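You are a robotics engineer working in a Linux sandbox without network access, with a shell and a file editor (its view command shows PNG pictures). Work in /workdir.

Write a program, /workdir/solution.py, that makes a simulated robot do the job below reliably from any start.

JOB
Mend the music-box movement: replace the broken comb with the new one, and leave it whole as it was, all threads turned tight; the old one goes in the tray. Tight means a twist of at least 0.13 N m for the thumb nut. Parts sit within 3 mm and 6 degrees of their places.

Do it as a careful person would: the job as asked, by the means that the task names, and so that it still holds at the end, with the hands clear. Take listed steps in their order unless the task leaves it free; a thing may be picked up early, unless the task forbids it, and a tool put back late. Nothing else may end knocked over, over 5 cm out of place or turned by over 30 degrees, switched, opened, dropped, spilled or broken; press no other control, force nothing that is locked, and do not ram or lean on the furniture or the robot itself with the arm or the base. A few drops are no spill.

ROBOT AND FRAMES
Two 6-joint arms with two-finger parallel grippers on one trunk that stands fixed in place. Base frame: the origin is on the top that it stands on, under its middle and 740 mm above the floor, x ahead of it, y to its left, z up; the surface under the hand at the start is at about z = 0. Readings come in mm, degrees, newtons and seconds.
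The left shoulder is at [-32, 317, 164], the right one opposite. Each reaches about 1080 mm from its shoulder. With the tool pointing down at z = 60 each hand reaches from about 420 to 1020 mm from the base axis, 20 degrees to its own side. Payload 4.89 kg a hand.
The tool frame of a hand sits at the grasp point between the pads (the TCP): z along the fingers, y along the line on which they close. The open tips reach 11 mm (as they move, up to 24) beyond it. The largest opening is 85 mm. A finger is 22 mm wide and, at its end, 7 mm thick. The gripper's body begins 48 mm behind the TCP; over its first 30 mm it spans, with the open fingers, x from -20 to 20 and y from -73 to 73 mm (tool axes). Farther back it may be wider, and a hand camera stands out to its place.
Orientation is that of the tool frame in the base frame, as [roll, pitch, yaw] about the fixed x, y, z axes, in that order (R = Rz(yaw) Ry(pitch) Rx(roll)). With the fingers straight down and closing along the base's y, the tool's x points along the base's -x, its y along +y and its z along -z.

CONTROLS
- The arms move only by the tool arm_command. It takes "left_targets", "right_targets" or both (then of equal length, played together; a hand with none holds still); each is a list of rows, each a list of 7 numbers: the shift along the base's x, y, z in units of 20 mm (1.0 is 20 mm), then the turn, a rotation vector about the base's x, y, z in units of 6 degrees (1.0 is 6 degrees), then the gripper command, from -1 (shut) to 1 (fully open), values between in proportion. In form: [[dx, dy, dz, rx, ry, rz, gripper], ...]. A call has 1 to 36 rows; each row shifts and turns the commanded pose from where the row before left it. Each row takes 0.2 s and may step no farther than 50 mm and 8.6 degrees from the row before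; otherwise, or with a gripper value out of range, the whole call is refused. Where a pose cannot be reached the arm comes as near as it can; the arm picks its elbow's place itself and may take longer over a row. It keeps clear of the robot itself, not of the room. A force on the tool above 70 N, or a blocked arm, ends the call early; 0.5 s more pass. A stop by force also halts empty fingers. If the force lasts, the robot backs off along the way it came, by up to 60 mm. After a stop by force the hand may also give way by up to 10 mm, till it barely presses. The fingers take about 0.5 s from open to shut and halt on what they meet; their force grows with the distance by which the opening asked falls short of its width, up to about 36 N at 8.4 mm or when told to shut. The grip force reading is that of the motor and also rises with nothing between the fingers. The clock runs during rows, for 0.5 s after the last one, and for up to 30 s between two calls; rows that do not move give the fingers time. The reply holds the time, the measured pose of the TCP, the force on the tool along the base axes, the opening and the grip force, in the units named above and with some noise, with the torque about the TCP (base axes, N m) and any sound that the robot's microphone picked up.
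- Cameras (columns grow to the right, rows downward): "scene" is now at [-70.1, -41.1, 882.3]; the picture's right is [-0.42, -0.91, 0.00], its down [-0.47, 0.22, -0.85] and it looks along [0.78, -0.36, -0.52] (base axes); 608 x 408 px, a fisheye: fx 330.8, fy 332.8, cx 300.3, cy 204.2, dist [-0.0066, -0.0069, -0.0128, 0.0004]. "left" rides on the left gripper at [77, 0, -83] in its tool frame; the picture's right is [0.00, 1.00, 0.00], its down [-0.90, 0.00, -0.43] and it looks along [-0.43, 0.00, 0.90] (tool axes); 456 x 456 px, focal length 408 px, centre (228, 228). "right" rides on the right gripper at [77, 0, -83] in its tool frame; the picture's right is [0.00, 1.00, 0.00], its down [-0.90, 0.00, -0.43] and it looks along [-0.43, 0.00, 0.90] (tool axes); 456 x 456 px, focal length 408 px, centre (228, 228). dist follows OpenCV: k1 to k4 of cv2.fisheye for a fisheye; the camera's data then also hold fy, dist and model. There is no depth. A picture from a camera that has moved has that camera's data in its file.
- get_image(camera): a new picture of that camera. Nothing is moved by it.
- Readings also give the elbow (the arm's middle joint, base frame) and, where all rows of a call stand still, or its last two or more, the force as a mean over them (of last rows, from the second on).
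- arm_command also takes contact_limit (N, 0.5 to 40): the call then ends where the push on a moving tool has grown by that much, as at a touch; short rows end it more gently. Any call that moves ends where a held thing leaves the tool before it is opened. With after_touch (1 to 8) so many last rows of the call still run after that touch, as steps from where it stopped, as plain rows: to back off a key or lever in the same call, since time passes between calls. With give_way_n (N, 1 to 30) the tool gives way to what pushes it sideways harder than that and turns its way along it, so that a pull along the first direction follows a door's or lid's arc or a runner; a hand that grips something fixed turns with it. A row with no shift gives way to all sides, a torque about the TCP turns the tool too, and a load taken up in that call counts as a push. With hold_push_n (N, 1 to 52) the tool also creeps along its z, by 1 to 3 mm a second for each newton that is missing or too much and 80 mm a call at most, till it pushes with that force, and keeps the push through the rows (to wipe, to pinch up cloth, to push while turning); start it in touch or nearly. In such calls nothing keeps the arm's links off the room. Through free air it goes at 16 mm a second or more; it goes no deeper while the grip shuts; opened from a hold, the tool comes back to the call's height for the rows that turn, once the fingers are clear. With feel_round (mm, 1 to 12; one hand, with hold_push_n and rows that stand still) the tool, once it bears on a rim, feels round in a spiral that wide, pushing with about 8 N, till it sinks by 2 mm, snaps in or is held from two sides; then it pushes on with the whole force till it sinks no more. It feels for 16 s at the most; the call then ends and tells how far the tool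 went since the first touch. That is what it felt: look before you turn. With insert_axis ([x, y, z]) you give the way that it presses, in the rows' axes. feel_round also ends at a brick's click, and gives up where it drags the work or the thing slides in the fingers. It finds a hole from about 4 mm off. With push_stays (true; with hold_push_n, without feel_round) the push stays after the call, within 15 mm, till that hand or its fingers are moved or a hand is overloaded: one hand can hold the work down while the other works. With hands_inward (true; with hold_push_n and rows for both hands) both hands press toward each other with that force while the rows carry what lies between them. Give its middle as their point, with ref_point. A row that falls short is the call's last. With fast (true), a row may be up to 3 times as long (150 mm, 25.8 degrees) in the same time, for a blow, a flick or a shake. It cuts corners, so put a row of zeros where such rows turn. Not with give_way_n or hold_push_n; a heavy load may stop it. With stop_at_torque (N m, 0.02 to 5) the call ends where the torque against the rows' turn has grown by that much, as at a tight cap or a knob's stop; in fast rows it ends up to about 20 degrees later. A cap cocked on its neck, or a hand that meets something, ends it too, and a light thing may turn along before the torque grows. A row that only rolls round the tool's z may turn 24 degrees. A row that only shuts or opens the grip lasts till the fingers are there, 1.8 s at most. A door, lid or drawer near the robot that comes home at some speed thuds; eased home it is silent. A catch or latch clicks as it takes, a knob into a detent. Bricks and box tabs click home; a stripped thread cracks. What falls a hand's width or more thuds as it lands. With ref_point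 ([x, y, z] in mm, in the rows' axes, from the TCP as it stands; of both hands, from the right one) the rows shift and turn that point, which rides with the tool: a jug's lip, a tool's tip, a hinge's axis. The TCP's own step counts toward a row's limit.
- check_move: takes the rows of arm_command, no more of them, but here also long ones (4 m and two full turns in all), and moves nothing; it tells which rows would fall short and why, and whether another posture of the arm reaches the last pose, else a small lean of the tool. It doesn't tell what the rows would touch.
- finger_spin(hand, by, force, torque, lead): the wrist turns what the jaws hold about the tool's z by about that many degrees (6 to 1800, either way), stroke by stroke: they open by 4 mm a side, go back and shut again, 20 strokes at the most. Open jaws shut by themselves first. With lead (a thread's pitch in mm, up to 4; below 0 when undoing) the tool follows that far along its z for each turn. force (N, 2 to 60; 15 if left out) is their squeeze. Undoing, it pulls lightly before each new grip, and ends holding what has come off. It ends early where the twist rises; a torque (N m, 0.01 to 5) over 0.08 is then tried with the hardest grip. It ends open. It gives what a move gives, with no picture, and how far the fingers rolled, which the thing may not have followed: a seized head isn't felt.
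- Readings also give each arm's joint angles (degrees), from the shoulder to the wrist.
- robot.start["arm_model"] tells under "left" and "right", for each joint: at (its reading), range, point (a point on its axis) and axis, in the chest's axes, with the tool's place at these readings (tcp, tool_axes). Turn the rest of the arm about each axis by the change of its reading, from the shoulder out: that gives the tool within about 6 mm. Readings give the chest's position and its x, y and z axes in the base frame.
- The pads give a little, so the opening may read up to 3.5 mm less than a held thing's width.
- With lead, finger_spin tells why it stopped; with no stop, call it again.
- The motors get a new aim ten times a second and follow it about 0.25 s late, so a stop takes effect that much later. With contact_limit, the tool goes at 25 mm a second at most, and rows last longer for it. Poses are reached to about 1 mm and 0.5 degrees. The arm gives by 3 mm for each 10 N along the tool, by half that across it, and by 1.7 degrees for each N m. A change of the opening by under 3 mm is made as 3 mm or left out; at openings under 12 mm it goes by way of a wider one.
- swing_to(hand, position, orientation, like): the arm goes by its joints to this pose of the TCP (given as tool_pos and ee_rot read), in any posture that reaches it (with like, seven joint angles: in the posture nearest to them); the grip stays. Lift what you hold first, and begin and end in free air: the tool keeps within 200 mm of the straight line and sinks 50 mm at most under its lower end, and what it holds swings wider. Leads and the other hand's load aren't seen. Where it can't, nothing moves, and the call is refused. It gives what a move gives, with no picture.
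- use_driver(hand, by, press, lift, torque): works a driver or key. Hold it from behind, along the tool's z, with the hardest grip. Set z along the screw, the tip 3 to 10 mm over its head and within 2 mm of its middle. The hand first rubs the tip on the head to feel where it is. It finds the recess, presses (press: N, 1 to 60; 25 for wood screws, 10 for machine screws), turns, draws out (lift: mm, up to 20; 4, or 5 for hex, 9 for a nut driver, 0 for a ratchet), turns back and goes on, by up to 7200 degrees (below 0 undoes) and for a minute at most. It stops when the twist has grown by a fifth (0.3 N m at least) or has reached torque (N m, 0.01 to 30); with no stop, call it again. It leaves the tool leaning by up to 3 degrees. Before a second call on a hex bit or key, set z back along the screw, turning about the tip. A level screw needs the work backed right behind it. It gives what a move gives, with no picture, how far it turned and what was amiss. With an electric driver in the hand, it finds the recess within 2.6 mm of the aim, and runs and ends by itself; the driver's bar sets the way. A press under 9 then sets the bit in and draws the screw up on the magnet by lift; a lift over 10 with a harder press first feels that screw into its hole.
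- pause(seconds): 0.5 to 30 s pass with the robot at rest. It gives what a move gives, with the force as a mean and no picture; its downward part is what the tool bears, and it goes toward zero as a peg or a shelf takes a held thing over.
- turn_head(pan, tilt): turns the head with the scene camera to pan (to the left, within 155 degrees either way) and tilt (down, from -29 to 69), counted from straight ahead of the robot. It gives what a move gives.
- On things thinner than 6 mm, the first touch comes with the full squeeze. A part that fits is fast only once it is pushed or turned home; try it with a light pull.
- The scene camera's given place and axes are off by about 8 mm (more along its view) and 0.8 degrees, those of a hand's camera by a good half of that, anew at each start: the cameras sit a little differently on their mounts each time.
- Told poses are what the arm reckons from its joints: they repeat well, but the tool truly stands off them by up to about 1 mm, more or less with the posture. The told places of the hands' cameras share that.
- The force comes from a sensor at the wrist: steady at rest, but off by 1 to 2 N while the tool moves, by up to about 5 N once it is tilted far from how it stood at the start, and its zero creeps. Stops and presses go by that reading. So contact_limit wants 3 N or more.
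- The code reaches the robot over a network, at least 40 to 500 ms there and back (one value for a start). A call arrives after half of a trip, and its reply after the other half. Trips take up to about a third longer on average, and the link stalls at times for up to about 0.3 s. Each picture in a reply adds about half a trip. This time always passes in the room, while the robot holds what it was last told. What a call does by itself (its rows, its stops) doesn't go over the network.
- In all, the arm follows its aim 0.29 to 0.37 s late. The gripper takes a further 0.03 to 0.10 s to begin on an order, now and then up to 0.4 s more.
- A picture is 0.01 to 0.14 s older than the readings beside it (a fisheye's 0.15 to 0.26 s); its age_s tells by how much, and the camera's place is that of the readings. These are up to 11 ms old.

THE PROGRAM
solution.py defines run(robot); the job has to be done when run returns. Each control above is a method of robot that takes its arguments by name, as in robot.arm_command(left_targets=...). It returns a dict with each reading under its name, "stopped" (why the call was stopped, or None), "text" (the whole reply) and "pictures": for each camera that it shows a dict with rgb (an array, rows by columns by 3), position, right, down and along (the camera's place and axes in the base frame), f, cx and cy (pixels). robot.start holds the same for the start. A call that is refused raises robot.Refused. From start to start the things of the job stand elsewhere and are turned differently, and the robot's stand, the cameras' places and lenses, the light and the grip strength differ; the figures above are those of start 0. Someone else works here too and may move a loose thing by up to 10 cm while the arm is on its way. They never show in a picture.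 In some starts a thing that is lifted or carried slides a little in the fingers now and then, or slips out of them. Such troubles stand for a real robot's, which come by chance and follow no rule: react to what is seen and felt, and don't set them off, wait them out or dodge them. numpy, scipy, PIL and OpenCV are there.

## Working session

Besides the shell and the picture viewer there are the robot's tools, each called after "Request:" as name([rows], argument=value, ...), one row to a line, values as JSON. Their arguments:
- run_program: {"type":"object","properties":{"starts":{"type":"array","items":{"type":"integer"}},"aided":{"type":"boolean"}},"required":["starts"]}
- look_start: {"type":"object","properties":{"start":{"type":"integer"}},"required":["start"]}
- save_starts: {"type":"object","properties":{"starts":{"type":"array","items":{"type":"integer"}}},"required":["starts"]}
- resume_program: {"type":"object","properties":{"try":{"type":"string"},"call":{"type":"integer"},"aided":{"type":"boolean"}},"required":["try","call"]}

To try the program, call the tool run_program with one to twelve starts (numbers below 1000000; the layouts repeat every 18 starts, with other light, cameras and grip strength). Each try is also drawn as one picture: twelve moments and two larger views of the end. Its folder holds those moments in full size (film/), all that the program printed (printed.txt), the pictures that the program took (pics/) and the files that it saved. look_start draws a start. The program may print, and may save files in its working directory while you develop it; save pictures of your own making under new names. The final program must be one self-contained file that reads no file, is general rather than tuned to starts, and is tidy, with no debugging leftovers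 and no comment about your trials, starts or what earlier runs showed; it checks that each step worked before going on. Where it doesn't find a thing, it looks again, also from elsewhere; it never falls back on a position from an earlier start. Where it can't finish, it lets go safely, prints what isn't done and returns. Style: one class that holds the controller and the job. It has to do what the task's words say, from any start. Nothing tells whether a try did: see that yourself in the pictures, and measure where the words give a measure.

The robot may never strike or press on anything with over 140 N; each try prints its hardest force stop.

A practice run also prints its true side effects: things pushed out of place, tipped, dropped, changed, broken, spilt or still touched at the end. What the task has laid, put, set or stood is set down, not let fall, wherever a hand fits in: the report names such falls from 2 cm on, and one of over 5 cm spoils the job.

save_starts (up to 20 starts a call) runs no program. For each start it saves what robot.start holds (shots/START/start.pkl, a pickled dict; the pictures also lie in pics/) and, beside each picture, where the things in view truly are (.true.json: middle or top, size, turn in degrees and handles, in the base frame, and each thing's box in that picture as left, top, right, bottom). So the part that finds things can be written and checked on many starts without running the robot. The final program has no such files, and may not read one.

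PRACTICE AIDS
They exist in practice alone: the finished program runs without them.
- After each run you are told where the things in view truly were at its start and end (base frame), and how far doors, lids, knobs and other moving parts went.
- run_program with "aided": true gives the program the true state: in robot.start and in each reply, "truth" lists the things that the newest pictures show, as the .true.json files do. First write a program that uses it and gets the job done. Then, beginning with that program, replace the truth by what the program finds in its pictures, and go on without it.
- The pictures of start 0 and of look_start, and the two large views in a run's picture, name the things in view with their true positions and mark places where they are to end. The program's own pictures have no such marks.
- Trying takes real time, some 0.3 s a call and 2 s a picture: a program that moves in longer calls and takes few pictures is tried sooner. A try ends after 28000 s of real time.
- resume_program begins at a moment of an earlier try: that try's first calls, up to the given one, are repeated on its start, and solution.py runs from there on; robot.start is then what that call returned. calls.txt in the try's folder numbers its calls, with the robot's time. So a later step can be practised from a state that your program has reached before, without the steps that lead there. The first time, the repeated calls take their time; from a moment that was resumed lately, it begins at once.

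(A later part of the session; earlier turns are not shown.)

View /workdir/pics/a.png

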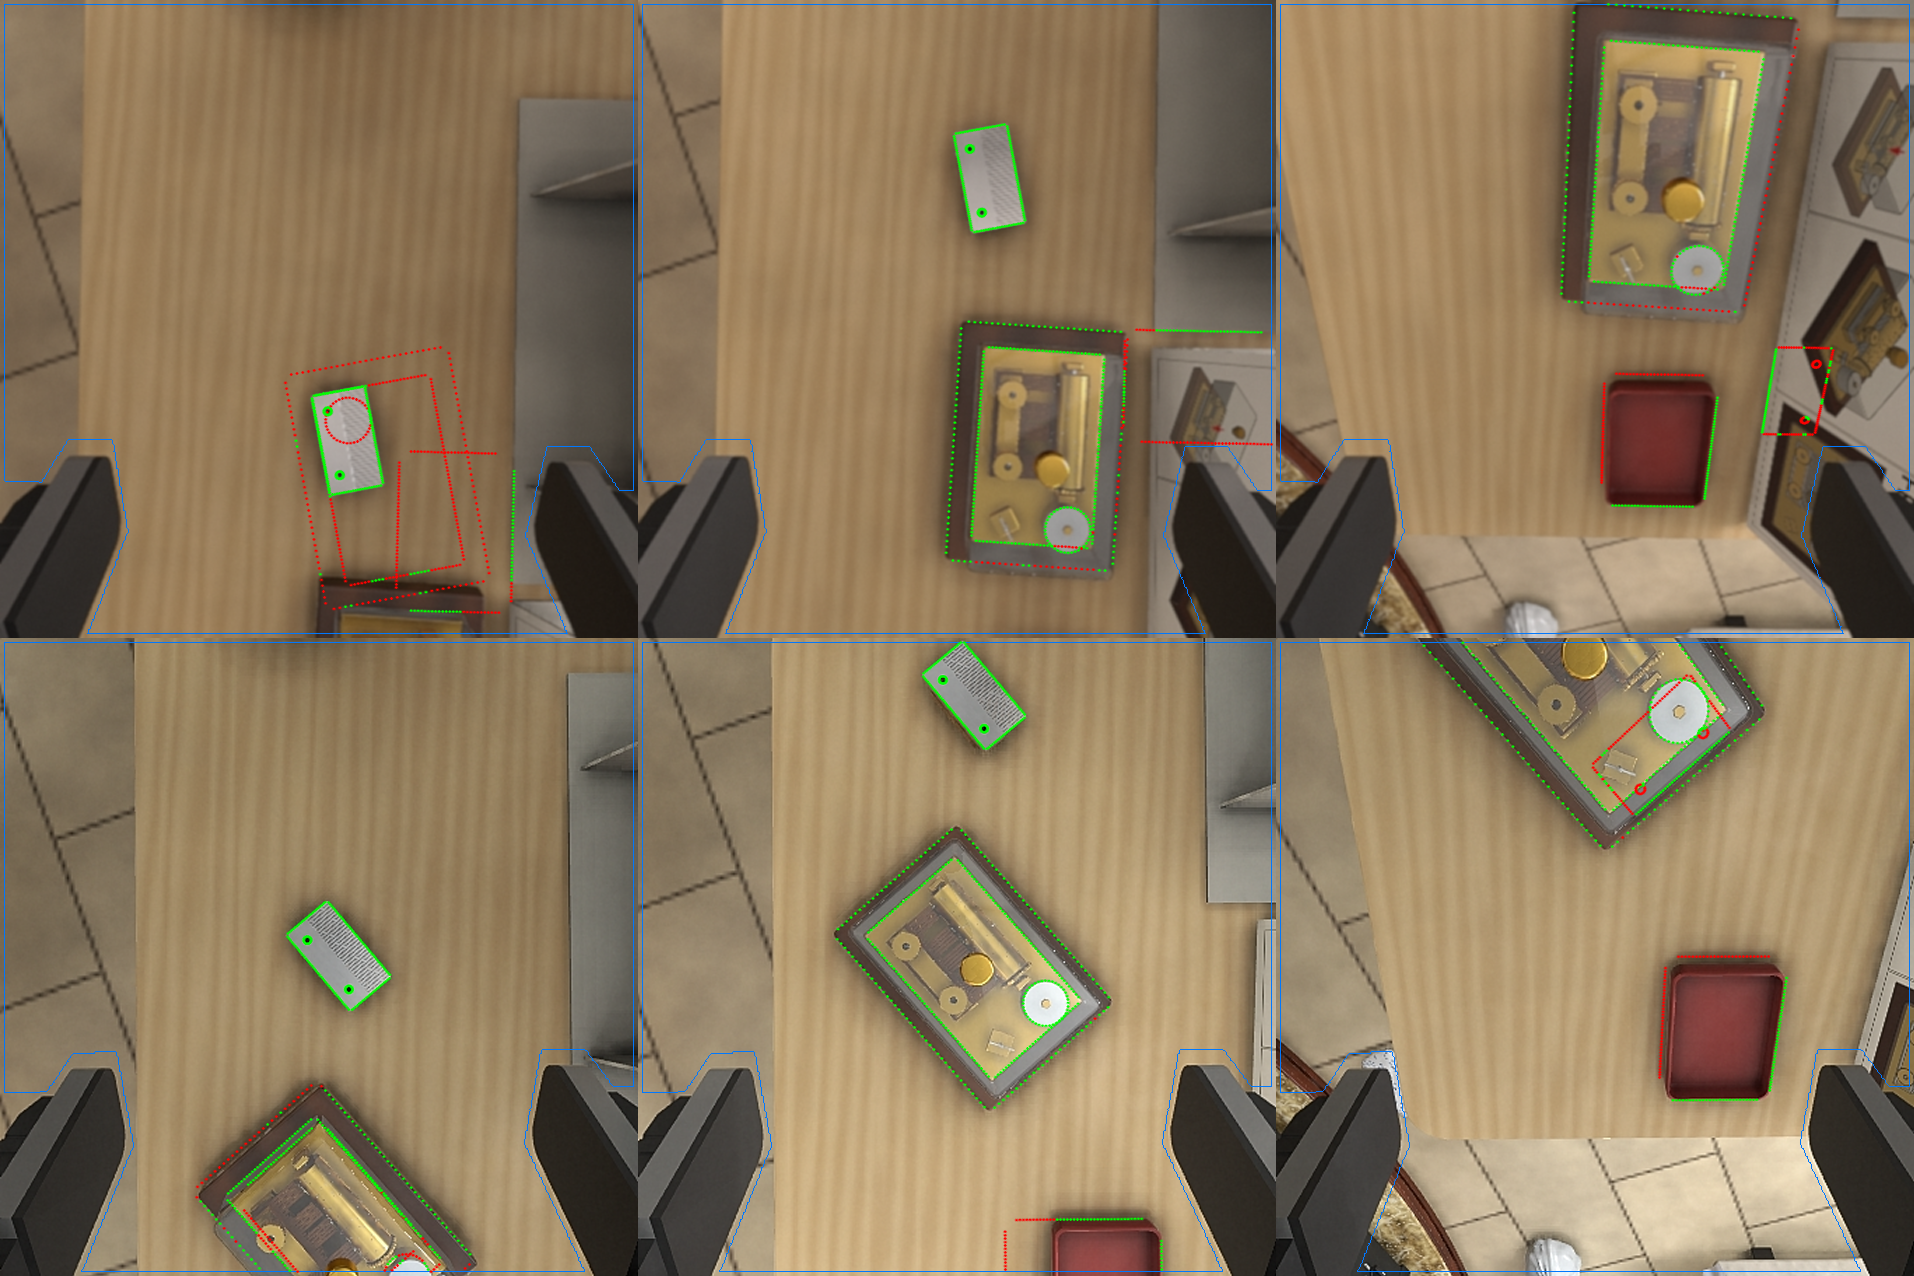

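```bash
cd /workdir; ls; ls dev; cat dev/p1_head.py dev/p2_models.py
```

```text
dev
pics
runs
shots
solution.py
start0
tab.py
base.py
ex1.py
ex2.py
ex3.py
ex4.py
ex5.py
ex6.py
fit1.pkl
fit1.py
fit2.py
fit2_0.01.pkl
fit2_1.0.pkl
fit3.py
mont.py
off.py
p1_head.py
p2_models.py
p3_vision.py
t1.py
t2.py
t3.py
vis.py
"""Replaces the broken comb of a music-box movement, with the right arm and its hand camera.

Lengths are in mm and angles in degrees; poses are 4 x 4 matrices in the base frame. A part's own
frame lies in the middle of its underside (a comb's: between its holes, with y toward its teeth).
"""
from types import SimpleNamespace

import cv2
import numpy as np
from scipy.ndimage import gaussian_filter1d
from scipy.optimize import least_squares
from scipy.spatial.transform import Rotation


class CombRepair:
    """The controller and the job."""

    # Colour contrasts, as weights on the relative change of red, green and blue across an edge.
    BRIGHT = np.array([0.4, 0.5, 0.1])
    BRASS = np.array([0.3, 0.7, -1.0])
    STEEL = np.array([-0.9, -0.6, 1.6])
    RED = np.array([1.0, -1.0, 0.0])
    ANY = np.zeros(3)

    ARM_AXIS = np.array([60.0, -420.0])
    OPEN = 85.0
    STUDS = ((-47.0, -28.0), (7.0, -28.0))
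    STUD_TOP = 61.0
    PITCH = 0.8

    # ---------------------------------------------------------------- geometry

    @staticmethod
    def frame(x=0.0, y=0.0, z=0.0, yaw=0.0, pitch=0.0, roll=0.0):
        pose = np.eye(4)
        pose[:3, :3] = Rotation.from_euler("xyz", [roll, pitch, yaw], degrees=True).as_matrix()
        pose[:3, 3] = x, y, z
        return pose

    @classmethod
    def downward(cls, x=0.0, y=0.0, z=0.0, yaw=0.0, lean=0.0):
        """A tool pose with the fingers down; at yaw 0 the camera is on the robot's side."""
        return cls.frame(x, y, z, yaw) @ cls.frame(pitch=180 + lean)

    @staticmethod
    def apply(pose, points):
        return np.asarray(points, float) @ pose[:3, :3].T + pose[:3, 3]

    @staticmethod
    def nudged(pose, change):
        """The pose shifted and turned by six numbers in its own axes."""
        step = np.eye(4)
        step[:3, :3] = Rotation.from_rotvec(change[3:6], degrees=True).as_matrix()
        step[:3, 3] = change[:3]
        return pose @ step

    @staticmethod
    def gap(start, end):
        """The shift and the rotation vector from one pose to another, in the base's axes."""
        turn = Rotation.from_matrix(end[:3, :3] @ start[:3, :3].T).as_rotvec(degrees=True)
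        return end[:3, 3] - start[:3, 3], turn

    @staticmethod
    def yaw_of(pose):
        return np.degrees(np.arctan2(-pose[0, 1], pose[1, 1]))

    @staticmethod
    def at_height(pose, z):
        pose = pose.copy()
        pose[2, 3] = z
        return pose

    @staticmethod
    def corners(xs, ys, zs):
        return np.array([(x, y, z) for x in xs for y in ys for z in zs], float)

    @staticmethod
    def tip_reach(opening):
        """How far the finger tips lie beyond the TCP."""
        return np.interp(opening, [0, 15, 30, 45, 60, 73, 85], [24.7, 24.9, 24.4, 22.7, 19.8, 16.2, 11.6])

    # ---------------------------------------------------------------- edge models
    # A model has one row for each point on an edge: the point, the edge's direction, the way out of
    # the shape, the colour contrast of the inside against the outside, and a weight.

    @staticmethod
    def segment(start, end, out, colour, weight=1.0, step=2.0):
        start, end = np.array(start, float), np.array(end, float)
        length = np.linalg.norm(end - start)
        share = np.linspace(0, 1, int(length / step) + 2)[:, None]
        rest = np.r_[(end - start) / length, out, colour, weight]
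        return np.hstack([start + share * (end - start), np.tile(rest, (len(share), 1))])

    @staticmethod
    def circle(centre, radius, colour, weight=1.0, count=24, middle=0.0, span=360.0):
        angle = np.radians(middle + span * ((np.arange(count) + 0.5) / count - 0.5))
        out = np.stack([np.cos(angle), np.sin(angle), 0 * angle], 1)
        rest = np.tile(np.r_[colour, weight], (count, 1))
        return np.hstack([centre + radius * out, np.cross([0, 0, 1], out), out, rest])

    @classmethod
    def outline(cls, xs, ys, z, colour, weight=1.0, step=2.0, inset=2.0, eye=None, foot=0.0):
        """A rectangle at height z; with eye, the silhouette of a block that stands on foot."""
        sides = []
        for sign, x, y in zip((-1, 1), xs, ys):
            level = foot if eye is not None and sign * (eye[0] - x) > 0 else z
            sides.append(cls.segment((x, ys[0] + inset, level), (x, ys[1] - inset, level),
                                     (sign, 0, 0), colour, weight, step))
            level = foot if eye is not None and sign * (eye[1] - y) > 0 else z
            sides.append(cls.segment((xs[0] + inset, y, level), (xs[1] - inset, y, level),
                                     (0, sign, 0), colour, weight, step))
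        return np.vstack(sides)

    @classmethod
    def fingers_model(cls, opening):
        half, tip, dark = opening / 2, cls.tip_reach(opening), np.array([-1.0, 0, 0])
        edges = []
        for s in (-1, 1):
            pad, back = s * half, s * (half + 6.42)
            edges += [cls.segment((11, back, tip - 4), (11, back, tip - 11), (0, s, 0), dark, step=1),
                      cls.segment((9.42, pad + 2 * s, tip - 1.58), (9.42, pad + 5 * s, tip - 1.58),
                                  (0, 0, 1), dark, step=0.5),
                      cls.segment((6, pad, tip - 0.23), (-6, pad, tip - 0.23), (0, -s, 0), dark, step=1),
                      cls.segment((-11, pad, tip - 6), (-11, pad, tip - 34), (0, -s, 0), dark, step=1)]
            if opening < 70:
                edges.append(cls.segment((-11, pad + 0.6 * s, tip - 37.65), (-11, pad + 1.2 * s, tip - 37.65),
                                         (0, 0, -1), dark, step=0.5))
        return np.vstack(edges)

    def movement_model(self, eye):
        plate = self.outline((-79.4, 79.4), (-49.5, 49.5), 26, self.BRIGHT + self.BRASS / 2, step=3, inset=4)
        base = self.outline((-99.2, 99.2), (-69.3, 69.3), 20, -self.BRIGHT - self.BRASS / 2, 0.6, 5, 6)
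        barrel = self.circle((58, 24, 48), 17.8, self.STEEL, 0.3, 40)
        return np.vstack([plate, base, barrel])

    def studs_model(self, eye, foot):
        edges = []
        for x, y in self.STUDS:
            bearing = np.arctan2(y - eye[1], x - eye[0])
            for s in (-1, 1):
                out = s * np.array([-np.sin(bearing), np.cos(bearing), 0])
                edges.append(self.segment((x, y, foot + 1) + 2.45 * out, (x, y, self.STUD_TOP - 1.5) + 2.45 * out,
                                          out, self.STEEL, step=0.7))
            edges.append(self.circle((x, y, self.STUD_TOP - 0.7), 2.35, self.STEEL, 2, 7, np.degrees(bearing), 110))
        return np.vstack(edges)

    def comb_model(self, eye, colour=None):
        colour = self.STEEL if colour is None else colour
        holes = [self.circle((x, 0, 8), 3.1, -self.BRIGHT, count=18) for x in (-27, 27)]
        return np.vstack([self.outline((-41.75, 41.75), (-10.9, 34.1), 8, colour)] + holes)

    def old_comb_model(self, eye):
        rust = self.RED - self.BRASS
        ends = [self.segment((s * 41.9, -9, 8), (s * 41.9, 32, 8), (s, 0, 0), rust, step=1) for s in (-1, 1)]
        back = self.segment((-40, -11, 0), (40, -11, 0), (0, -1, 0), rust - self.BRIGHT)
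        return np.vstack(ends + [back])

    def bar_model(self, eye):
        holes = [self.circle((x, 0, 9), 3.1, self.ANY, 0.5, 14) for x in (-27, 27)]
        return np.vstack([self.outline((-39.9, 39.9), (-7.9, 7.9), 9, self.BRASS, step=1.5, inset=1.5, eye=eye)] + holes)

    def nut_model(self, eye):
        away = np.degrees(np.arctan2(-eye[1], -eye[0]))
        return np.vstack([self.circle((0, 0, 16), 2.56, -self.BRIGHT, count=20),
                          self.circle((0, 0, 16), 10.7, self.BRASS + self.BRIGHT / 2, 0.5, 24, away, 200)])

    def knob_model(self, eye):
        away = np.degrees(np.arctan2(-eye[1], -eye[0]))
        return np.vstack([self.circle((0, 0, 75.5), 11.9, self.BRASS, 1, 24, away, 180),
                          self.circle((0, 0, 65), 11.9, self.BRASS, 0.5, 16, away + 180, 140)])

    def tray_model(self, eye):
        return self.outline((-64, 64), (-46.5, 46.5), 21, self.RED, step=3, inset=10, eye=eye, foot=2)
```

```bash
cd /workdir; cat dev/p3_vision.py dev/off.py dev/t3.py dev/base.py
```

```text
    # ---------------------------------------------------------------- pictures

    def snap(self):
        """A picture from the hand's camera at rest, with the tool's pose and a mask of what is in view."""
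        picture = self.robot.get_image(camera="right")["pictures"]["right"]
        axes = Rotation.from_matrix(np.array([picture[k] for k in ("right", "down", "along")]).T)
        tool = self.tool
        tool[:3, :3] = axes.as_matrix() @ self.nominal_mount[:3, :3].T
        view = SimpleNamespace(rgb=picture["rgb"].astype(np.float32), f=picture["f"], tool=tool,
                               centre=np.array([picture["cx"], picture["cy"]]) - 0.5, opening=self.opening)
        self.mask_hand(view)
        return view

    def project(self, view, points):
        local = self.apply(np.linalg.inv(view.tool @ self.mount), points)
        return local[..., :2] / np.maximum(local[..., 2:], 1) * view.f + view.centre

    def eye_in(self, view, pose):
        return (np.linalg.inv(pose) @ view.tool @ self.mount)[:3, 3]

    def blank(self, view, points):
        """Takes the convex hull of these points out of the view's mask."""
        cv2.fillConvexPoly(view.seen, cv2.convexHull(self.project(view, points).round().astype(np.int32)), 0)

    def mask_hand(self, view):
        view.seen = np.zeros(view.rgb.shape[:2], np.uint8)
        view.seen[3:-3, 3:-3] = 1
        half, tip = view.opening / 2, self.tip_reach(view.opening)
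        blocks = ((11.6, half - 0.6, half + 7.5, tip - 39, tip + 0.3), (11, half + 2, half + 19, tip - 55, tip - 11),
                  (19, half + 2, 80, -55, tip - 42))
        for depth, inner, outer, top, end in blocks:
            for s in (-1, 1):
                self.blank(view, self.apply(view.tool, self.corners((-depth, depth), (s * inner, s * outer), (top, end))))

    @staticmethod
    def sample(image, pixels):
        return cv2.remap(image, pixels.astype(np.float32), None, cv2.INTER_LINEAR, borderMode=cv2.BORDER_REPLICATE)

    def edges(self, view, model, pose, reach):
        """Looks for each point's edge within reach pixels. Gives the edges' places and outward normals,
        whether each was found, and whether it is in view."""
        pixel = self.project(view, self.apply(pose, model[:, :3]))
        along, out = (self.project(view, self.apply(pose, model[:, :3] + model[:, k:k + 3] / 10)) - pixel for k in (3, 6))
        along /= np.linalg.norm(along, axis=1, keepdims=True) + 1e-9
        normal = along[:, ::-1] * [1, -1]
        normal *= np.where((normal * out).sum(1) < 0, -1, 1)[:, None]
        steps = np.arange(-reach - 3, reach + 3.1, 0.5)
        line = pixel[:, None] + steps[:, None] * normal[:, None]
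        profile = sum(self.sample(view.rgb, line + k * along[:, None]) for k in (-1, 0, 1)) / 3
        slope = -2 * gaussian_filter1d(profile, 1.6, axis=1, order=1) / (profile.mean(1, keepdims=True) + 8)
        colour = model[:, 9:12]
        response = np.where(colour.any(1)[:, None], (slope * colour[:, None]).sum(2), np.linalg.norm(slope, axis=2) / 2)
        peak = (response * np.exp(-0.5 * (steps / (1.5 * reach)) ** 2))[:, 6:-6].argmax(1) + 6
        before, top, after = (response[np.arange(len(peak)), peak + k] for k in (-1, 0, 1))
        offset = steps[peak] + np.clip(0.25 * (before - after) / np.minimum(before - 2 * top + after, -1e-6), -1, 1)
        seen = self.sample(view.seen, pixel[None])[0] > 0
        return pixel + offset[:, None] * normal, normal, seen & (top > 0.025) & (abs(offset) < reach + 0.4), seen

    def fit(self, view, shape, guess, spread, reaches=(6, 3, 2)):
        """Refines a pose on a shape's edges; spread tells how far each of its six numbers may be off.
        Gives the pose and the share of the edges in view that agree with it."""
        change, spread = np.zeros(6), np.array(spread, float)
        free = spread > 0
        for reach in reaches:
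            pose = self.nudged(guess, change)
            model = shape(self.eye_in(view, pose))
            place, normal, found, seen = self.edges(view, model, pose, reach)

            def misses(values):
                change[free] = values
                pixel = self.project(view, self.apply(self.nudged(guess, change), model[:, :3]))
                return ((pixel - place) * normal).sum(1)

            def cost(values):
                miss = misses(values)
                soft = np.sign(miss) * np.sqrt(np.log1p((3 * miss / reach) ** 2)) * reach / 3
                return np.r_[soft * model[:, 12] * found, values / spread[free]]

            miss = misses(least_squares(cost, change[free], method="lm", max_nfev=150, diff_step=None).x)
        return self.nudged(guess, change), (found & (abs(miss) < 1.3)).sum() / max(seen.sum(), 0.35 * len(seen))

    def overhead(self, view, z, xs, ys):
        """The logarithm of the picture as it lies on the plane at height z, and what of it is in view."""
        x, y = np.meshgrid(xs, ys)
        pixel = self.project(view, np.stack([x, y, np.full_like(x, z)], -1))
        blur = max(0.6, 0.5 * (xs[1] - xs[0]) * view.f / ((view.tool @ self.mount)[2, 3] - z))
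        return np.log(self.sample(cv2.GaussianBlur(view.rgb, (0, 0), blur), pixel) + 8), self.sample(view.seen, pixel) > 0

    def seek(self, view, shape, guess, radius, turn, avoid=()):
        """Searches the plane within radius and turn of a guess for the place where a shape's edges match best."""
        eye = self.eye_in(view, guess)
        model = shape(eye if turn < 30 else np.array([0, 0, eye[2]]))
        level = np.median(model[:, 2])
        size = np.linalg.norm(model[:, :2], axis=1).max()
        cell = max(1.3 * (eye[2] - level) / view.f, size / 50, radius / 200)
        half = int(size / cell) + 2
        ticks = np.arange(-half - int(radius / cell), half + int(radius / cell) + 1) * cell
        image, seen = self.overhead(view, guess[2, 3] + level, guess[0, 3] + ticks, guess[1, 3] + ticks)
        seen = cv2.erode(seen.astype(np.uint8), np.ones((3, 3)))
        image = cv2.GaussianBlur(image, (0, 0), 1.0)
        slopes = np.stack([cv2.Sobel(image, cv2.CV_32F, *order) / -8 for order in ((1, 0), (0, 1))], 2)
        fields = []
        for colour in np.unique(model[model[:, 9:12].any(1), 9:12], axis=0):
            field = slopes @ colour.astype(np.float32)
            field *= seen[..., None] / (np.linalg.norm(field, axis=2, keepdims=True) + 0.04)
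            fields.append((field, model[(model[:, 9:12] == colour).all(1)]))
        inner = ticks[half:-half]
        allowed = np.ones((len(inner),) * 2, bool)
        for other in avoid:
            allowed &= np.hypot(*np.meshgrid(guess[0, 3] + inner - other[0, 3], guess[1, 3] + inner - other[1, 3])) > 15
        best = (-np.inf, guess)
        count = int(np.radians(turn) * size / cell / 2)
        for yaw in self.yaw_of(guess) + np.linspace(-turn, turn, 2 * count + 1) * (count > 0):
            spin, score = self.frame(yaw=yaw)[:2, :2], 0
            for field, rows in fields:
                kernel = np.zeros((2 * half + 1, 2 * half + 1, 2), np.float32)
                column, row = (rows[:, :2] @ spin.T / cell).round().astype(int).T + half
                np.add.at(kernel, (row, column), rows[:, 6:8] @ spin.T)
                score = score + cv2.matchTemplate(field, kernel, cv2.TM_CCORR)
            row, column = np.unravel_index(np.where(allowed, score, -np.inf).argmax(), score.shape)
            if score[row, column] > best[0]:
                best = (score[row, column],
                        self.frame(guess[0, 3] + inner[column], guess[1, 3] + inner[row], guess[2, 3], yaw))
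        return best[1], best[0] / sum(len(rows) for _, rows in fields)

    def fit_mount(self, views):
        """Finds how the camera sits on the hand from pictures of the fingers at several openings."""
        models = [self.fingers_model(view.opening) for view in views]
        self.mount = self.nominal_mount
        ticks = np.arange(-14, 14.1, 0.8)
        shifts, score = self.corners(ticks, ticks, np.arange(-12, 12.1, 2)), 0
        for view, model in zip(views, models):
            view.seen[3:-3, 3:-3] = 1
            normal = self.edges(view, model, view.tool, 1)[1][::3]
            image = cv2.GaussianBlur(np.log(view.rgb[..., 0] + 8), (0, 0), 2)
            slope = np.stack([cv2.Sobel(image, cv2.CV_32F, *order) for order in ((1, 0), (0, 1))], 2)
            points = model[None, ::3, :3] - (shifts @ self.mount[:3, :3].T)[:, None]
            pixel = self.project(view, self.apply(view.tool, points))
            score = score + np.sqrt(np.clip((self.sample(slope, pixel) * normal).sum(2), 0, None)).sum(1)
        change = np.r_[shifts[score.argmax()], 0, 0, 0, 0]
        for reach in (5, 3, 2):
            self.mount = self.nudged(self.nominal_mount, change)
            found = [self.edges(view, model, view.tool, reach) for view, model in zip(views, models)]

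            def misses(values):
                self.mount = self.nudged(self.nominal_mount, values)
                parts = [(((self.project(view, self.apply(view.tool, model[:, :3])) - place) * normal).sum(1)
                          + values[6])[good] for view, model, (place, normal, good, _) in zip(views, models, found)]
                return np.concatenate(parts + [values[3:] * [1, 1, 1, 2]])

            change = least_squares(misses, change, loss="soft_l1", f_scale=0.3).x
        return (abs(misses(change)) < 0.8).sum() / sum(edges[3].sum() for edges in found), change

import sys,pickle,glob,time; sys.path.insert(0,'/workdir/dev')
src=''.join(open(f).read() for f in sorted(glob.glob('/workdir/dev/p[0-9]_*.py')))
exec(src)
np.set_printoptions(suppress=True,linewidth=200,precision=2)
def blankjob():
    j=CombRepair.__new__(CombRepair)
    a=np.radians(25.5); M=np.eye(4); M[:3,:3]=np.array([[0,1,0],[-np.cos(a),0,-np.sin(a)],[-np.sin(a),0,np.cos(a)]]).T; M[:3,3]=77,0,-83
    j.nominal_mount=j.mount=M; return j
def oldview(j,f):
    p,r=pickle.load(open(f,'rb')); tool=np.eye(4)
    tool[:3,:3]=Rotation.from_matrix(np.array([p[k] for k in ("right","down","along")]).T).as_matrix()@j.nominal_mount[:3,:3].T
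    tool[:3,3]=r['right_tool_pos'] if 'right_tool_pos' in r else p['position']-tool[:3,:3]@[77,0,-83]-[1.81,-.59,-.14]
    v=SimpleNamespace(rgb=p['rgb'].astype(np.float32),f=p['f'],tool=tool,centre=np.array([227.5,227.5]),opening=r.get('right_opening',85.1),truth=r.get('truth'))
    j.mask_hand(v); return v
def overlay(j,v,items,sc=2):
    im=cv2.resize(v.rgb[:,:,::-1].astype(np.uint8),None,fx=sc,fy=sc,interpolation=cv2.INTER_CUBIC)
    for c in cv2.findContours(cv2.resize(v.seen,None,fx=sc,fy=sc),cv2.RETR_LIST,cv2.CHAIN_APPROX_SIMPLE)[0]: cv2.polylines(im,[c],True,(255,120,0))
    for shape,pose in items:
        m=shape(j.eye_in(v,pose)); px=j.project(v,j.apply(pose,m[:,:3])); pl,n,ok,seen=j.edges(v,m,pose,2)
        ok=ok&(np.linalg.norm(pl-px,axis=1)<1.3)
        for (a,b),k,s in zip(px,ok,seen):
            if s: cv2.circle(im,(int(((a+.5)*sc-.5)*16),int(((b+.5)*sc-.5)*16)),12,(0,255,0) if k else (0,0,255),-1,cv2.LINE_AA,4)
    return im
def sheet(ims,n,out='/workdir/pics/a.png'):
    ims=list(ims)
    while len(ims)%n: ims.append(ims[0]*0)
    cv2.imwrite(out,np.vstack([np.hstack(ims[i:i+n]) for i in range(0,len(ims),n)]))
def xyzy(j,T): return np.r_[T[:3,3],j.yaw_of(T)]
from off import *
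ims=[]
for s in (0,1,3,7,15,16):
    j=blankjob(); d=f'/workdir/runs/009_start{s}/'
    t=time.time(); q,ch=j.fit_mount([oldview(j,d+f'f{w}.pkl') for w in (85,60,30)]); print(s,round(q,2),j.mount[:3,3]-[77,0,-83],ch[3:],round(time.time()-t,1))
    V=[oldview(j,d+f'sv{i}.pkl') for i in range(3)]; items=[[],[],[]]
    for name,shape,z,turn in (('music box movement',j.movement_model,0,180),('new comb',j.comb_model,12,180),('scrap',j.tray_model,0,90)):
        t=time.time(); tr=[x for x in V[0].truth if x['name']==name][0]; out=[]
        for i,v in enumerate(V):
            g,sc=j.seek(v,shape,j.frame((420,640,900)[i],-400,z),260,turn); p,q=j.fit(v,shape,g,(8,8,1,0,0,5)); items[i].append((shape,p))
            out.append(f'{sc:.2f} {q:.2f} {xyzy(j,p).round(0)}')
        print('  ',name[:8],tr.get('centre',tr.get('top')),tr['yaw'],*out,round(time.time()-t,1),sep=' | ')
    if s in (3,16): ims+=[overlay(j,v,it,1.4) for v,it in zip(V,items)]
sheet(ims,3)
import numpy as np, cv2, pickle, time
from scipy.spatial.transform import Rotation as Rot

CAM_POS=np.array([77.,0,-83])
_a=np.radians(25.5)
CAM_R=np.array([[0,1,0],[-np.cos(_a),0,-np.sin(_a)],[-np.sin(_a),0,np.cos(_a)]]).T
def Rz(d): return Rot.from_euler('z',d,degrees=True).as_matrix()
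def down(yaw=0): return Rz(yaw)@np.diag([-1.,1,-1])
class B:
    def __init__(s,robot):
        s.r=robot; s.last=robot.start; s.grip=min(1,s.last['right_opening']/42.5-1); s.sync(); s.log=[]
    def sync(s):
        s.p,s.R=s.pose()
    def pose(s):
        return np.array(s.last['right_tool_pos'],float),Rot.from_euler('xyz',s.last['right_ee_rot'],degrees=True).as_matrix()
    def show(s,tag=''):
        l=s.last
        print(tag,'t',l['clock'],'pos',l['right_tool_pos'],'rot',l['right_ee_rot'],'F',l['right_wrist_force'],'T',l['right_ft_torque'],'open',l['right_opening'],'gf',l['right_grasp_force'],'stop',l['stopped'])
    def move(s,p=None,R=None,open=None,step=30,rstep=8,hold=0,**kw):
        p=s.p if p is None else np.array(p,float); R=s.R if R is None else R
        if open is not None: s.grip=float(np.clip(open/42.5-1,-1,1))
        d=p-s.p; rv=Rot.from_matrix(R@s.R.T).as_rotvec(degrees=True)
        n=int(max(1,np.ceil(np.linalg.norm(d)/step),np.ceil(np.linalg.norm(rv)/rstep)))
        rows=[[*(d/n/20),*(rv/n/6),s.grip]]*n+[[0,0,0,0,0,0,s.grip]]*hold
        rows=[[float(v) for v in r] for r in rows]
        for i in range(0,len(rows),36):
            s.last=s.r.arm_command(right_targets=rows[i:i+36],**kw)
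            if s.last['stopped']:
                s.sync(); return s.last
        s.p,s.R=p,R
        q,Q=s.pose()
        if np.linalg.norm(q-p)>4 or np.degrees(Rot.from_matrix(Q@R.T).magnitude())>2.5:
            print('SHORT',p,q); s.txt(); s.sync()
        return s.last
    def txt(s):
        print('   ',[l for l in s.last['text'].split('\n') if not l.startswith(('left','right_','chest','head','clock'))])
    def err(s,p,R):
        q,Q=s.pose()
        return np.array(p)-q,Rot.from_matrix(R@Q.T).as_rotvec(degrees=True)
    def check(s,p,R):
        row=[*((np.array(p)-s.p)/20),*(Rot.from_matrix(R@s.R.T).as_rotvec(degrees=True)/6),s.grip]
        return s.r.check_move(right_targets=[[float(v) for v in row]])
    def cam(s,pos,along,right):
        along=np.array(along,float);along/=np.linalg.norm(along)
        right=np.array(right,float);right-=along*(right@along);right/=np.linalg.norm(right)
        C=np.array([right,np.cross(along,right),along]).T
        R=C@CAM_R.T
        return s.move(np.array(pos)-R@CAM_POS,R)
    def pic(s,name,cam='right'):
        r=s.r.get_image(camera=cam)
        p=r['pictures'][cam]
        pickle.dump((p,{**{k:v for k,v in s.last.items() if k!='pictures'},'truth':r.get('truth')}),open(name+'.pkl','wb'))
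        return p
    def thing(s,name,r=None):
        return [t for t in (r or s.r.start)['truth'] if t['name']==name]
```

```bash
cd /workdir; ls runs runs/009_start1 runs/005_start1; cat dev/ex6.py; echo ------; cat dev/ex4.py; echo -----; cat shots/1/pics/000_scene.true.json | head -c 3500
```

```text
runs:
002_start1
003_start1
004_start1
005_start1
006_start0
006_start1
006_start11
006_start13
006_start16
006_start3
006_start4
006_start7
006_start8
007_start0
008_start0
009_start0
009_start1
009_start15
009_start16
009_start3
009_start7

runs/005_start1:
bar0.pkl
bar1.pkl
bar2.pkl
bar3.pkl
bar4.pkl
calls.txt
film
film.png
n0a.pkl
n0b.pkl
n0c0.pkl
n0c1.pkl
n0c2.pkl
n0d.pkl
n0e.pkl
n1a.pkl
n1b.pkl
n1c0.pkl
n1c1.pkl
n1c2.pkl
n1d.pkl
n1e.pkl
old0.pkl
old1.pkl
pics
printed.txt
solution.py

runs/009_start1:
c-90_120.pkl
c-90_50.pkl
c0_120.pkl
c0_50.pkl
c90_120.pkl
c90_50.pkl
calls.txt
ctop.pkl
f30.pkl
f60.pkl
f85.pkl
film
film.png
knob150.pkl
knob250.pkl
pics
printed.txt
solution.py
sv0.pkl
sv1.pkl
sv2.pkl
def run(robot):
    b=B(robot)
    p0=np.array([560.,-430,200]); R0=down(70)
    b.move(p0,R0,hold=3)
    L=[]
    def rec(tag):
        q,Q=b.pose()
        L.append((tag,b.p-p0,q-p0,Rot.from_matrix(b.R@R0.T).as_rotvec(degrees=True),Rot.from_matrix(Q@R0.T).as_rotvec(degrees=True),b.last['right_joint angles']))
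    rec('0')
    for ax in (0,1):
        for d in [.2]*7+[-.2]*10+[.5,.5,-.5,-.5,1,-1]:
            b.move(b.p+np.eye(3)[ax]*d); rec(f't{ax}')
    for ax in (2,0):
        for d in [.1]*6+[-.1]*8+[.3,-.3,.6,-.6]:
            b.move(R=Rot.from_rotvec(np.eye(3)[ax]*d,degrees=True).as_matrix()@b.R); rec(f'r{ax}')
    for k in range(4):
        b.move(b.p+[0,0,10]); rec('up'); b.move(b.p-[0,0,10],step=2); rec('dn')
    for k in range(3):
        b.move(b.p+[3,3,0]); rec('out'); b.move(b.p-[3,3,0]); rec('in')
    for k in range(3):
        b.last=robot.pause(seconds=1); rec('pause')
    pickle.dump(L,open('L.pkl','wb'))
------
def run(robot):
    b=B(robot)
    m=b.thing('music box movement')[0]; c=np.array(m['centre']); yaw=m['yaw']
    n=b.thing('new comb')[0]; q=np.array(n['centre']); qy=n['yaw']
    b.move([b.p[0],b.p[1],max(b.p[2],340)])
    b.move([450,-420,340],down(0),open=85)
    for i,x in enumerate((420,640)):
        b.cam([x,-400,500],[0.0,0,-1],[0,1,0]); b.pic(f'sv{i}')
    b.move([740,-380,340],down(0)); b.pic('sv2')
    b.move([c[0],c[1],250],down(yaw)); b.pic('knob250')
    b.move([c[0],c[1],150],down(yaw)); b.pic('knob150')
    b.move([q[0],q[1],200],down(qy))
    for a in (-90,0,90):
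        b.move([q[0],q[1],120],down(qy+a)); b.pic(f'c{a}_120')
        b.move([q[0],q[1],50],step=10); b.pic(f'c{a}_50')
    b.move([q[0],q[1],120],down(qy))
    b.cam([q[0],q[1],170],[0,0,-1],Rz(qy)@[0,1,0]); b.pic('ctop')
    b.move([q[0],q[1],120],down(qy))
    b.move([330,-480,120],down(0))
    for w in (85,60,30):
        b.move(open=w,hold=4); b.pic(f'f{w}')
-----
{"time_s": 0.0, "things": [{"name": "music box movement", "centre": [583.0, -421.0, 31.0], "size": [200.0, 140.0, 62.0], "yaw": -48.0, "tilt": 0, "foot_top_z": [0.0, 62.0], "box": [207, 189, 252, 239]}, {"name": "new comb", "centre": [389.0, -414.0, 16.0], "size": [84.0, 45.0, 8.0], "yaw": -34.0, "tilt": 0, "foot_top_z": [12.0, 20.0], "box": [259, 238, 275, 260]}, {"name": "clamp bar", "centre": [549.0, -425.0, 48.0], "size": [80.0, 16.0, 9.0], "yaw": -48.0, "tilt": 0, "foot_top_z": [44.0, 53.0]}, {"name": "dust cover", "centre": [583.0, -421.0, 61.0], "size": [169.0, 109.0, 78.0], "yaw": -48.0, "tilt": 0, "foot_top_z": [22.0, 100.0], "box": [210, 181, 251, 231]}, {"name": "thumb nut", "centre": [531.0, -405.0, 61.0], "size": [22.0, 22.0, 16.0], "yaw": -48.0, "tilt": 0, "foot_top_z": [53.0, 69.0]}, {"name": "thumb nut", "centre": [567.0, -445.0, 61.0], "size": [22.0, 22.0, 16.0], "yaw": -48.0, "tilt": 0, "foot_top_z": [53.0, 69.0]}, {"name": "broken comb", "centre": [558.0, -417.0, 40.0], "size": [84.0, 45.0, 8.0], "yaw": -48.0, "tilt": 0, "foot_top_z": [36.0, 44.0], "box": [228, 201, 245, 223]}, {"name": "scrap", "top": [825.0, -325.0, 4.0], "size": [119.0, 84.0], "yaw": 0.0}, {"name": "music box leaflet", "centre": [716.0, -124.0, 133.0], "size": [420.0, 193.0, 265.0], "yaw": 0.0, "tilt": 0, "foot_top_z": [0.0, 265.0], "box": [93, 157, 169, 296]}, {"name": "cone holder", "centre": [644.0, 54.0, 20.0], "size":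 [41.0, 41.0, 40.0], "yaw": 180.0, "tilt": 0, "foot_top_z": [0.0, 40.0], "box": [102, 268, 116, 284]}, {"name": "cone cup", "centre": [535.0, 49.0, 6.0], "size": [58.0, 58.0, 12.0], "yaw": 180.0, "tilt": 0, "foot_top_z": [0.0, 12.0], "box": [114, 290, 134, 311]}, {"name": "cone holder", "centre": [632.0, 127.0, 20.0], "size": [41.0, 41.0, 40.0], "yaw": 180.0, "tilt": 0, "foot_top_z": [0.0, 40.0], "box": [86, 282, 101, 298]}, {"name": "cone cup", "centre": [530.0, 137.0, 6.0], "size": [58.0, 58.0, 12.0], "yaw": 180.0, "tilt": 0, "foot_top_z": [0.0, 12.0], "box": [92, 305, 113, 327]}, {"name": "comb rest", "centre": [389.0, -415.0, 6.0], "size": [60.0, 44.0, 12.0], "yaw": -34.0, "tilt": 0, "foot_top_z": [0.0, 12.0]}, {"name": "thread stand leaflet", "centre": [280.0, -134.0, 133.0], "size": [420.0, 193.0, 265.0], "yaw": 180.0, "tilt": 0, "foot_top_z": [0.0, 265.0], "box": [148, 212, 294, 412]}, {"name": "cone holder", "centre": [620.0, 200.0, 20.0], "size": [41.0, 41.0, 40.0], "yaw": 180.0, "tilt": 0, "foot_top_z": [0.0, 40.0], "box": [70, 295, 85, 312]}]}
```

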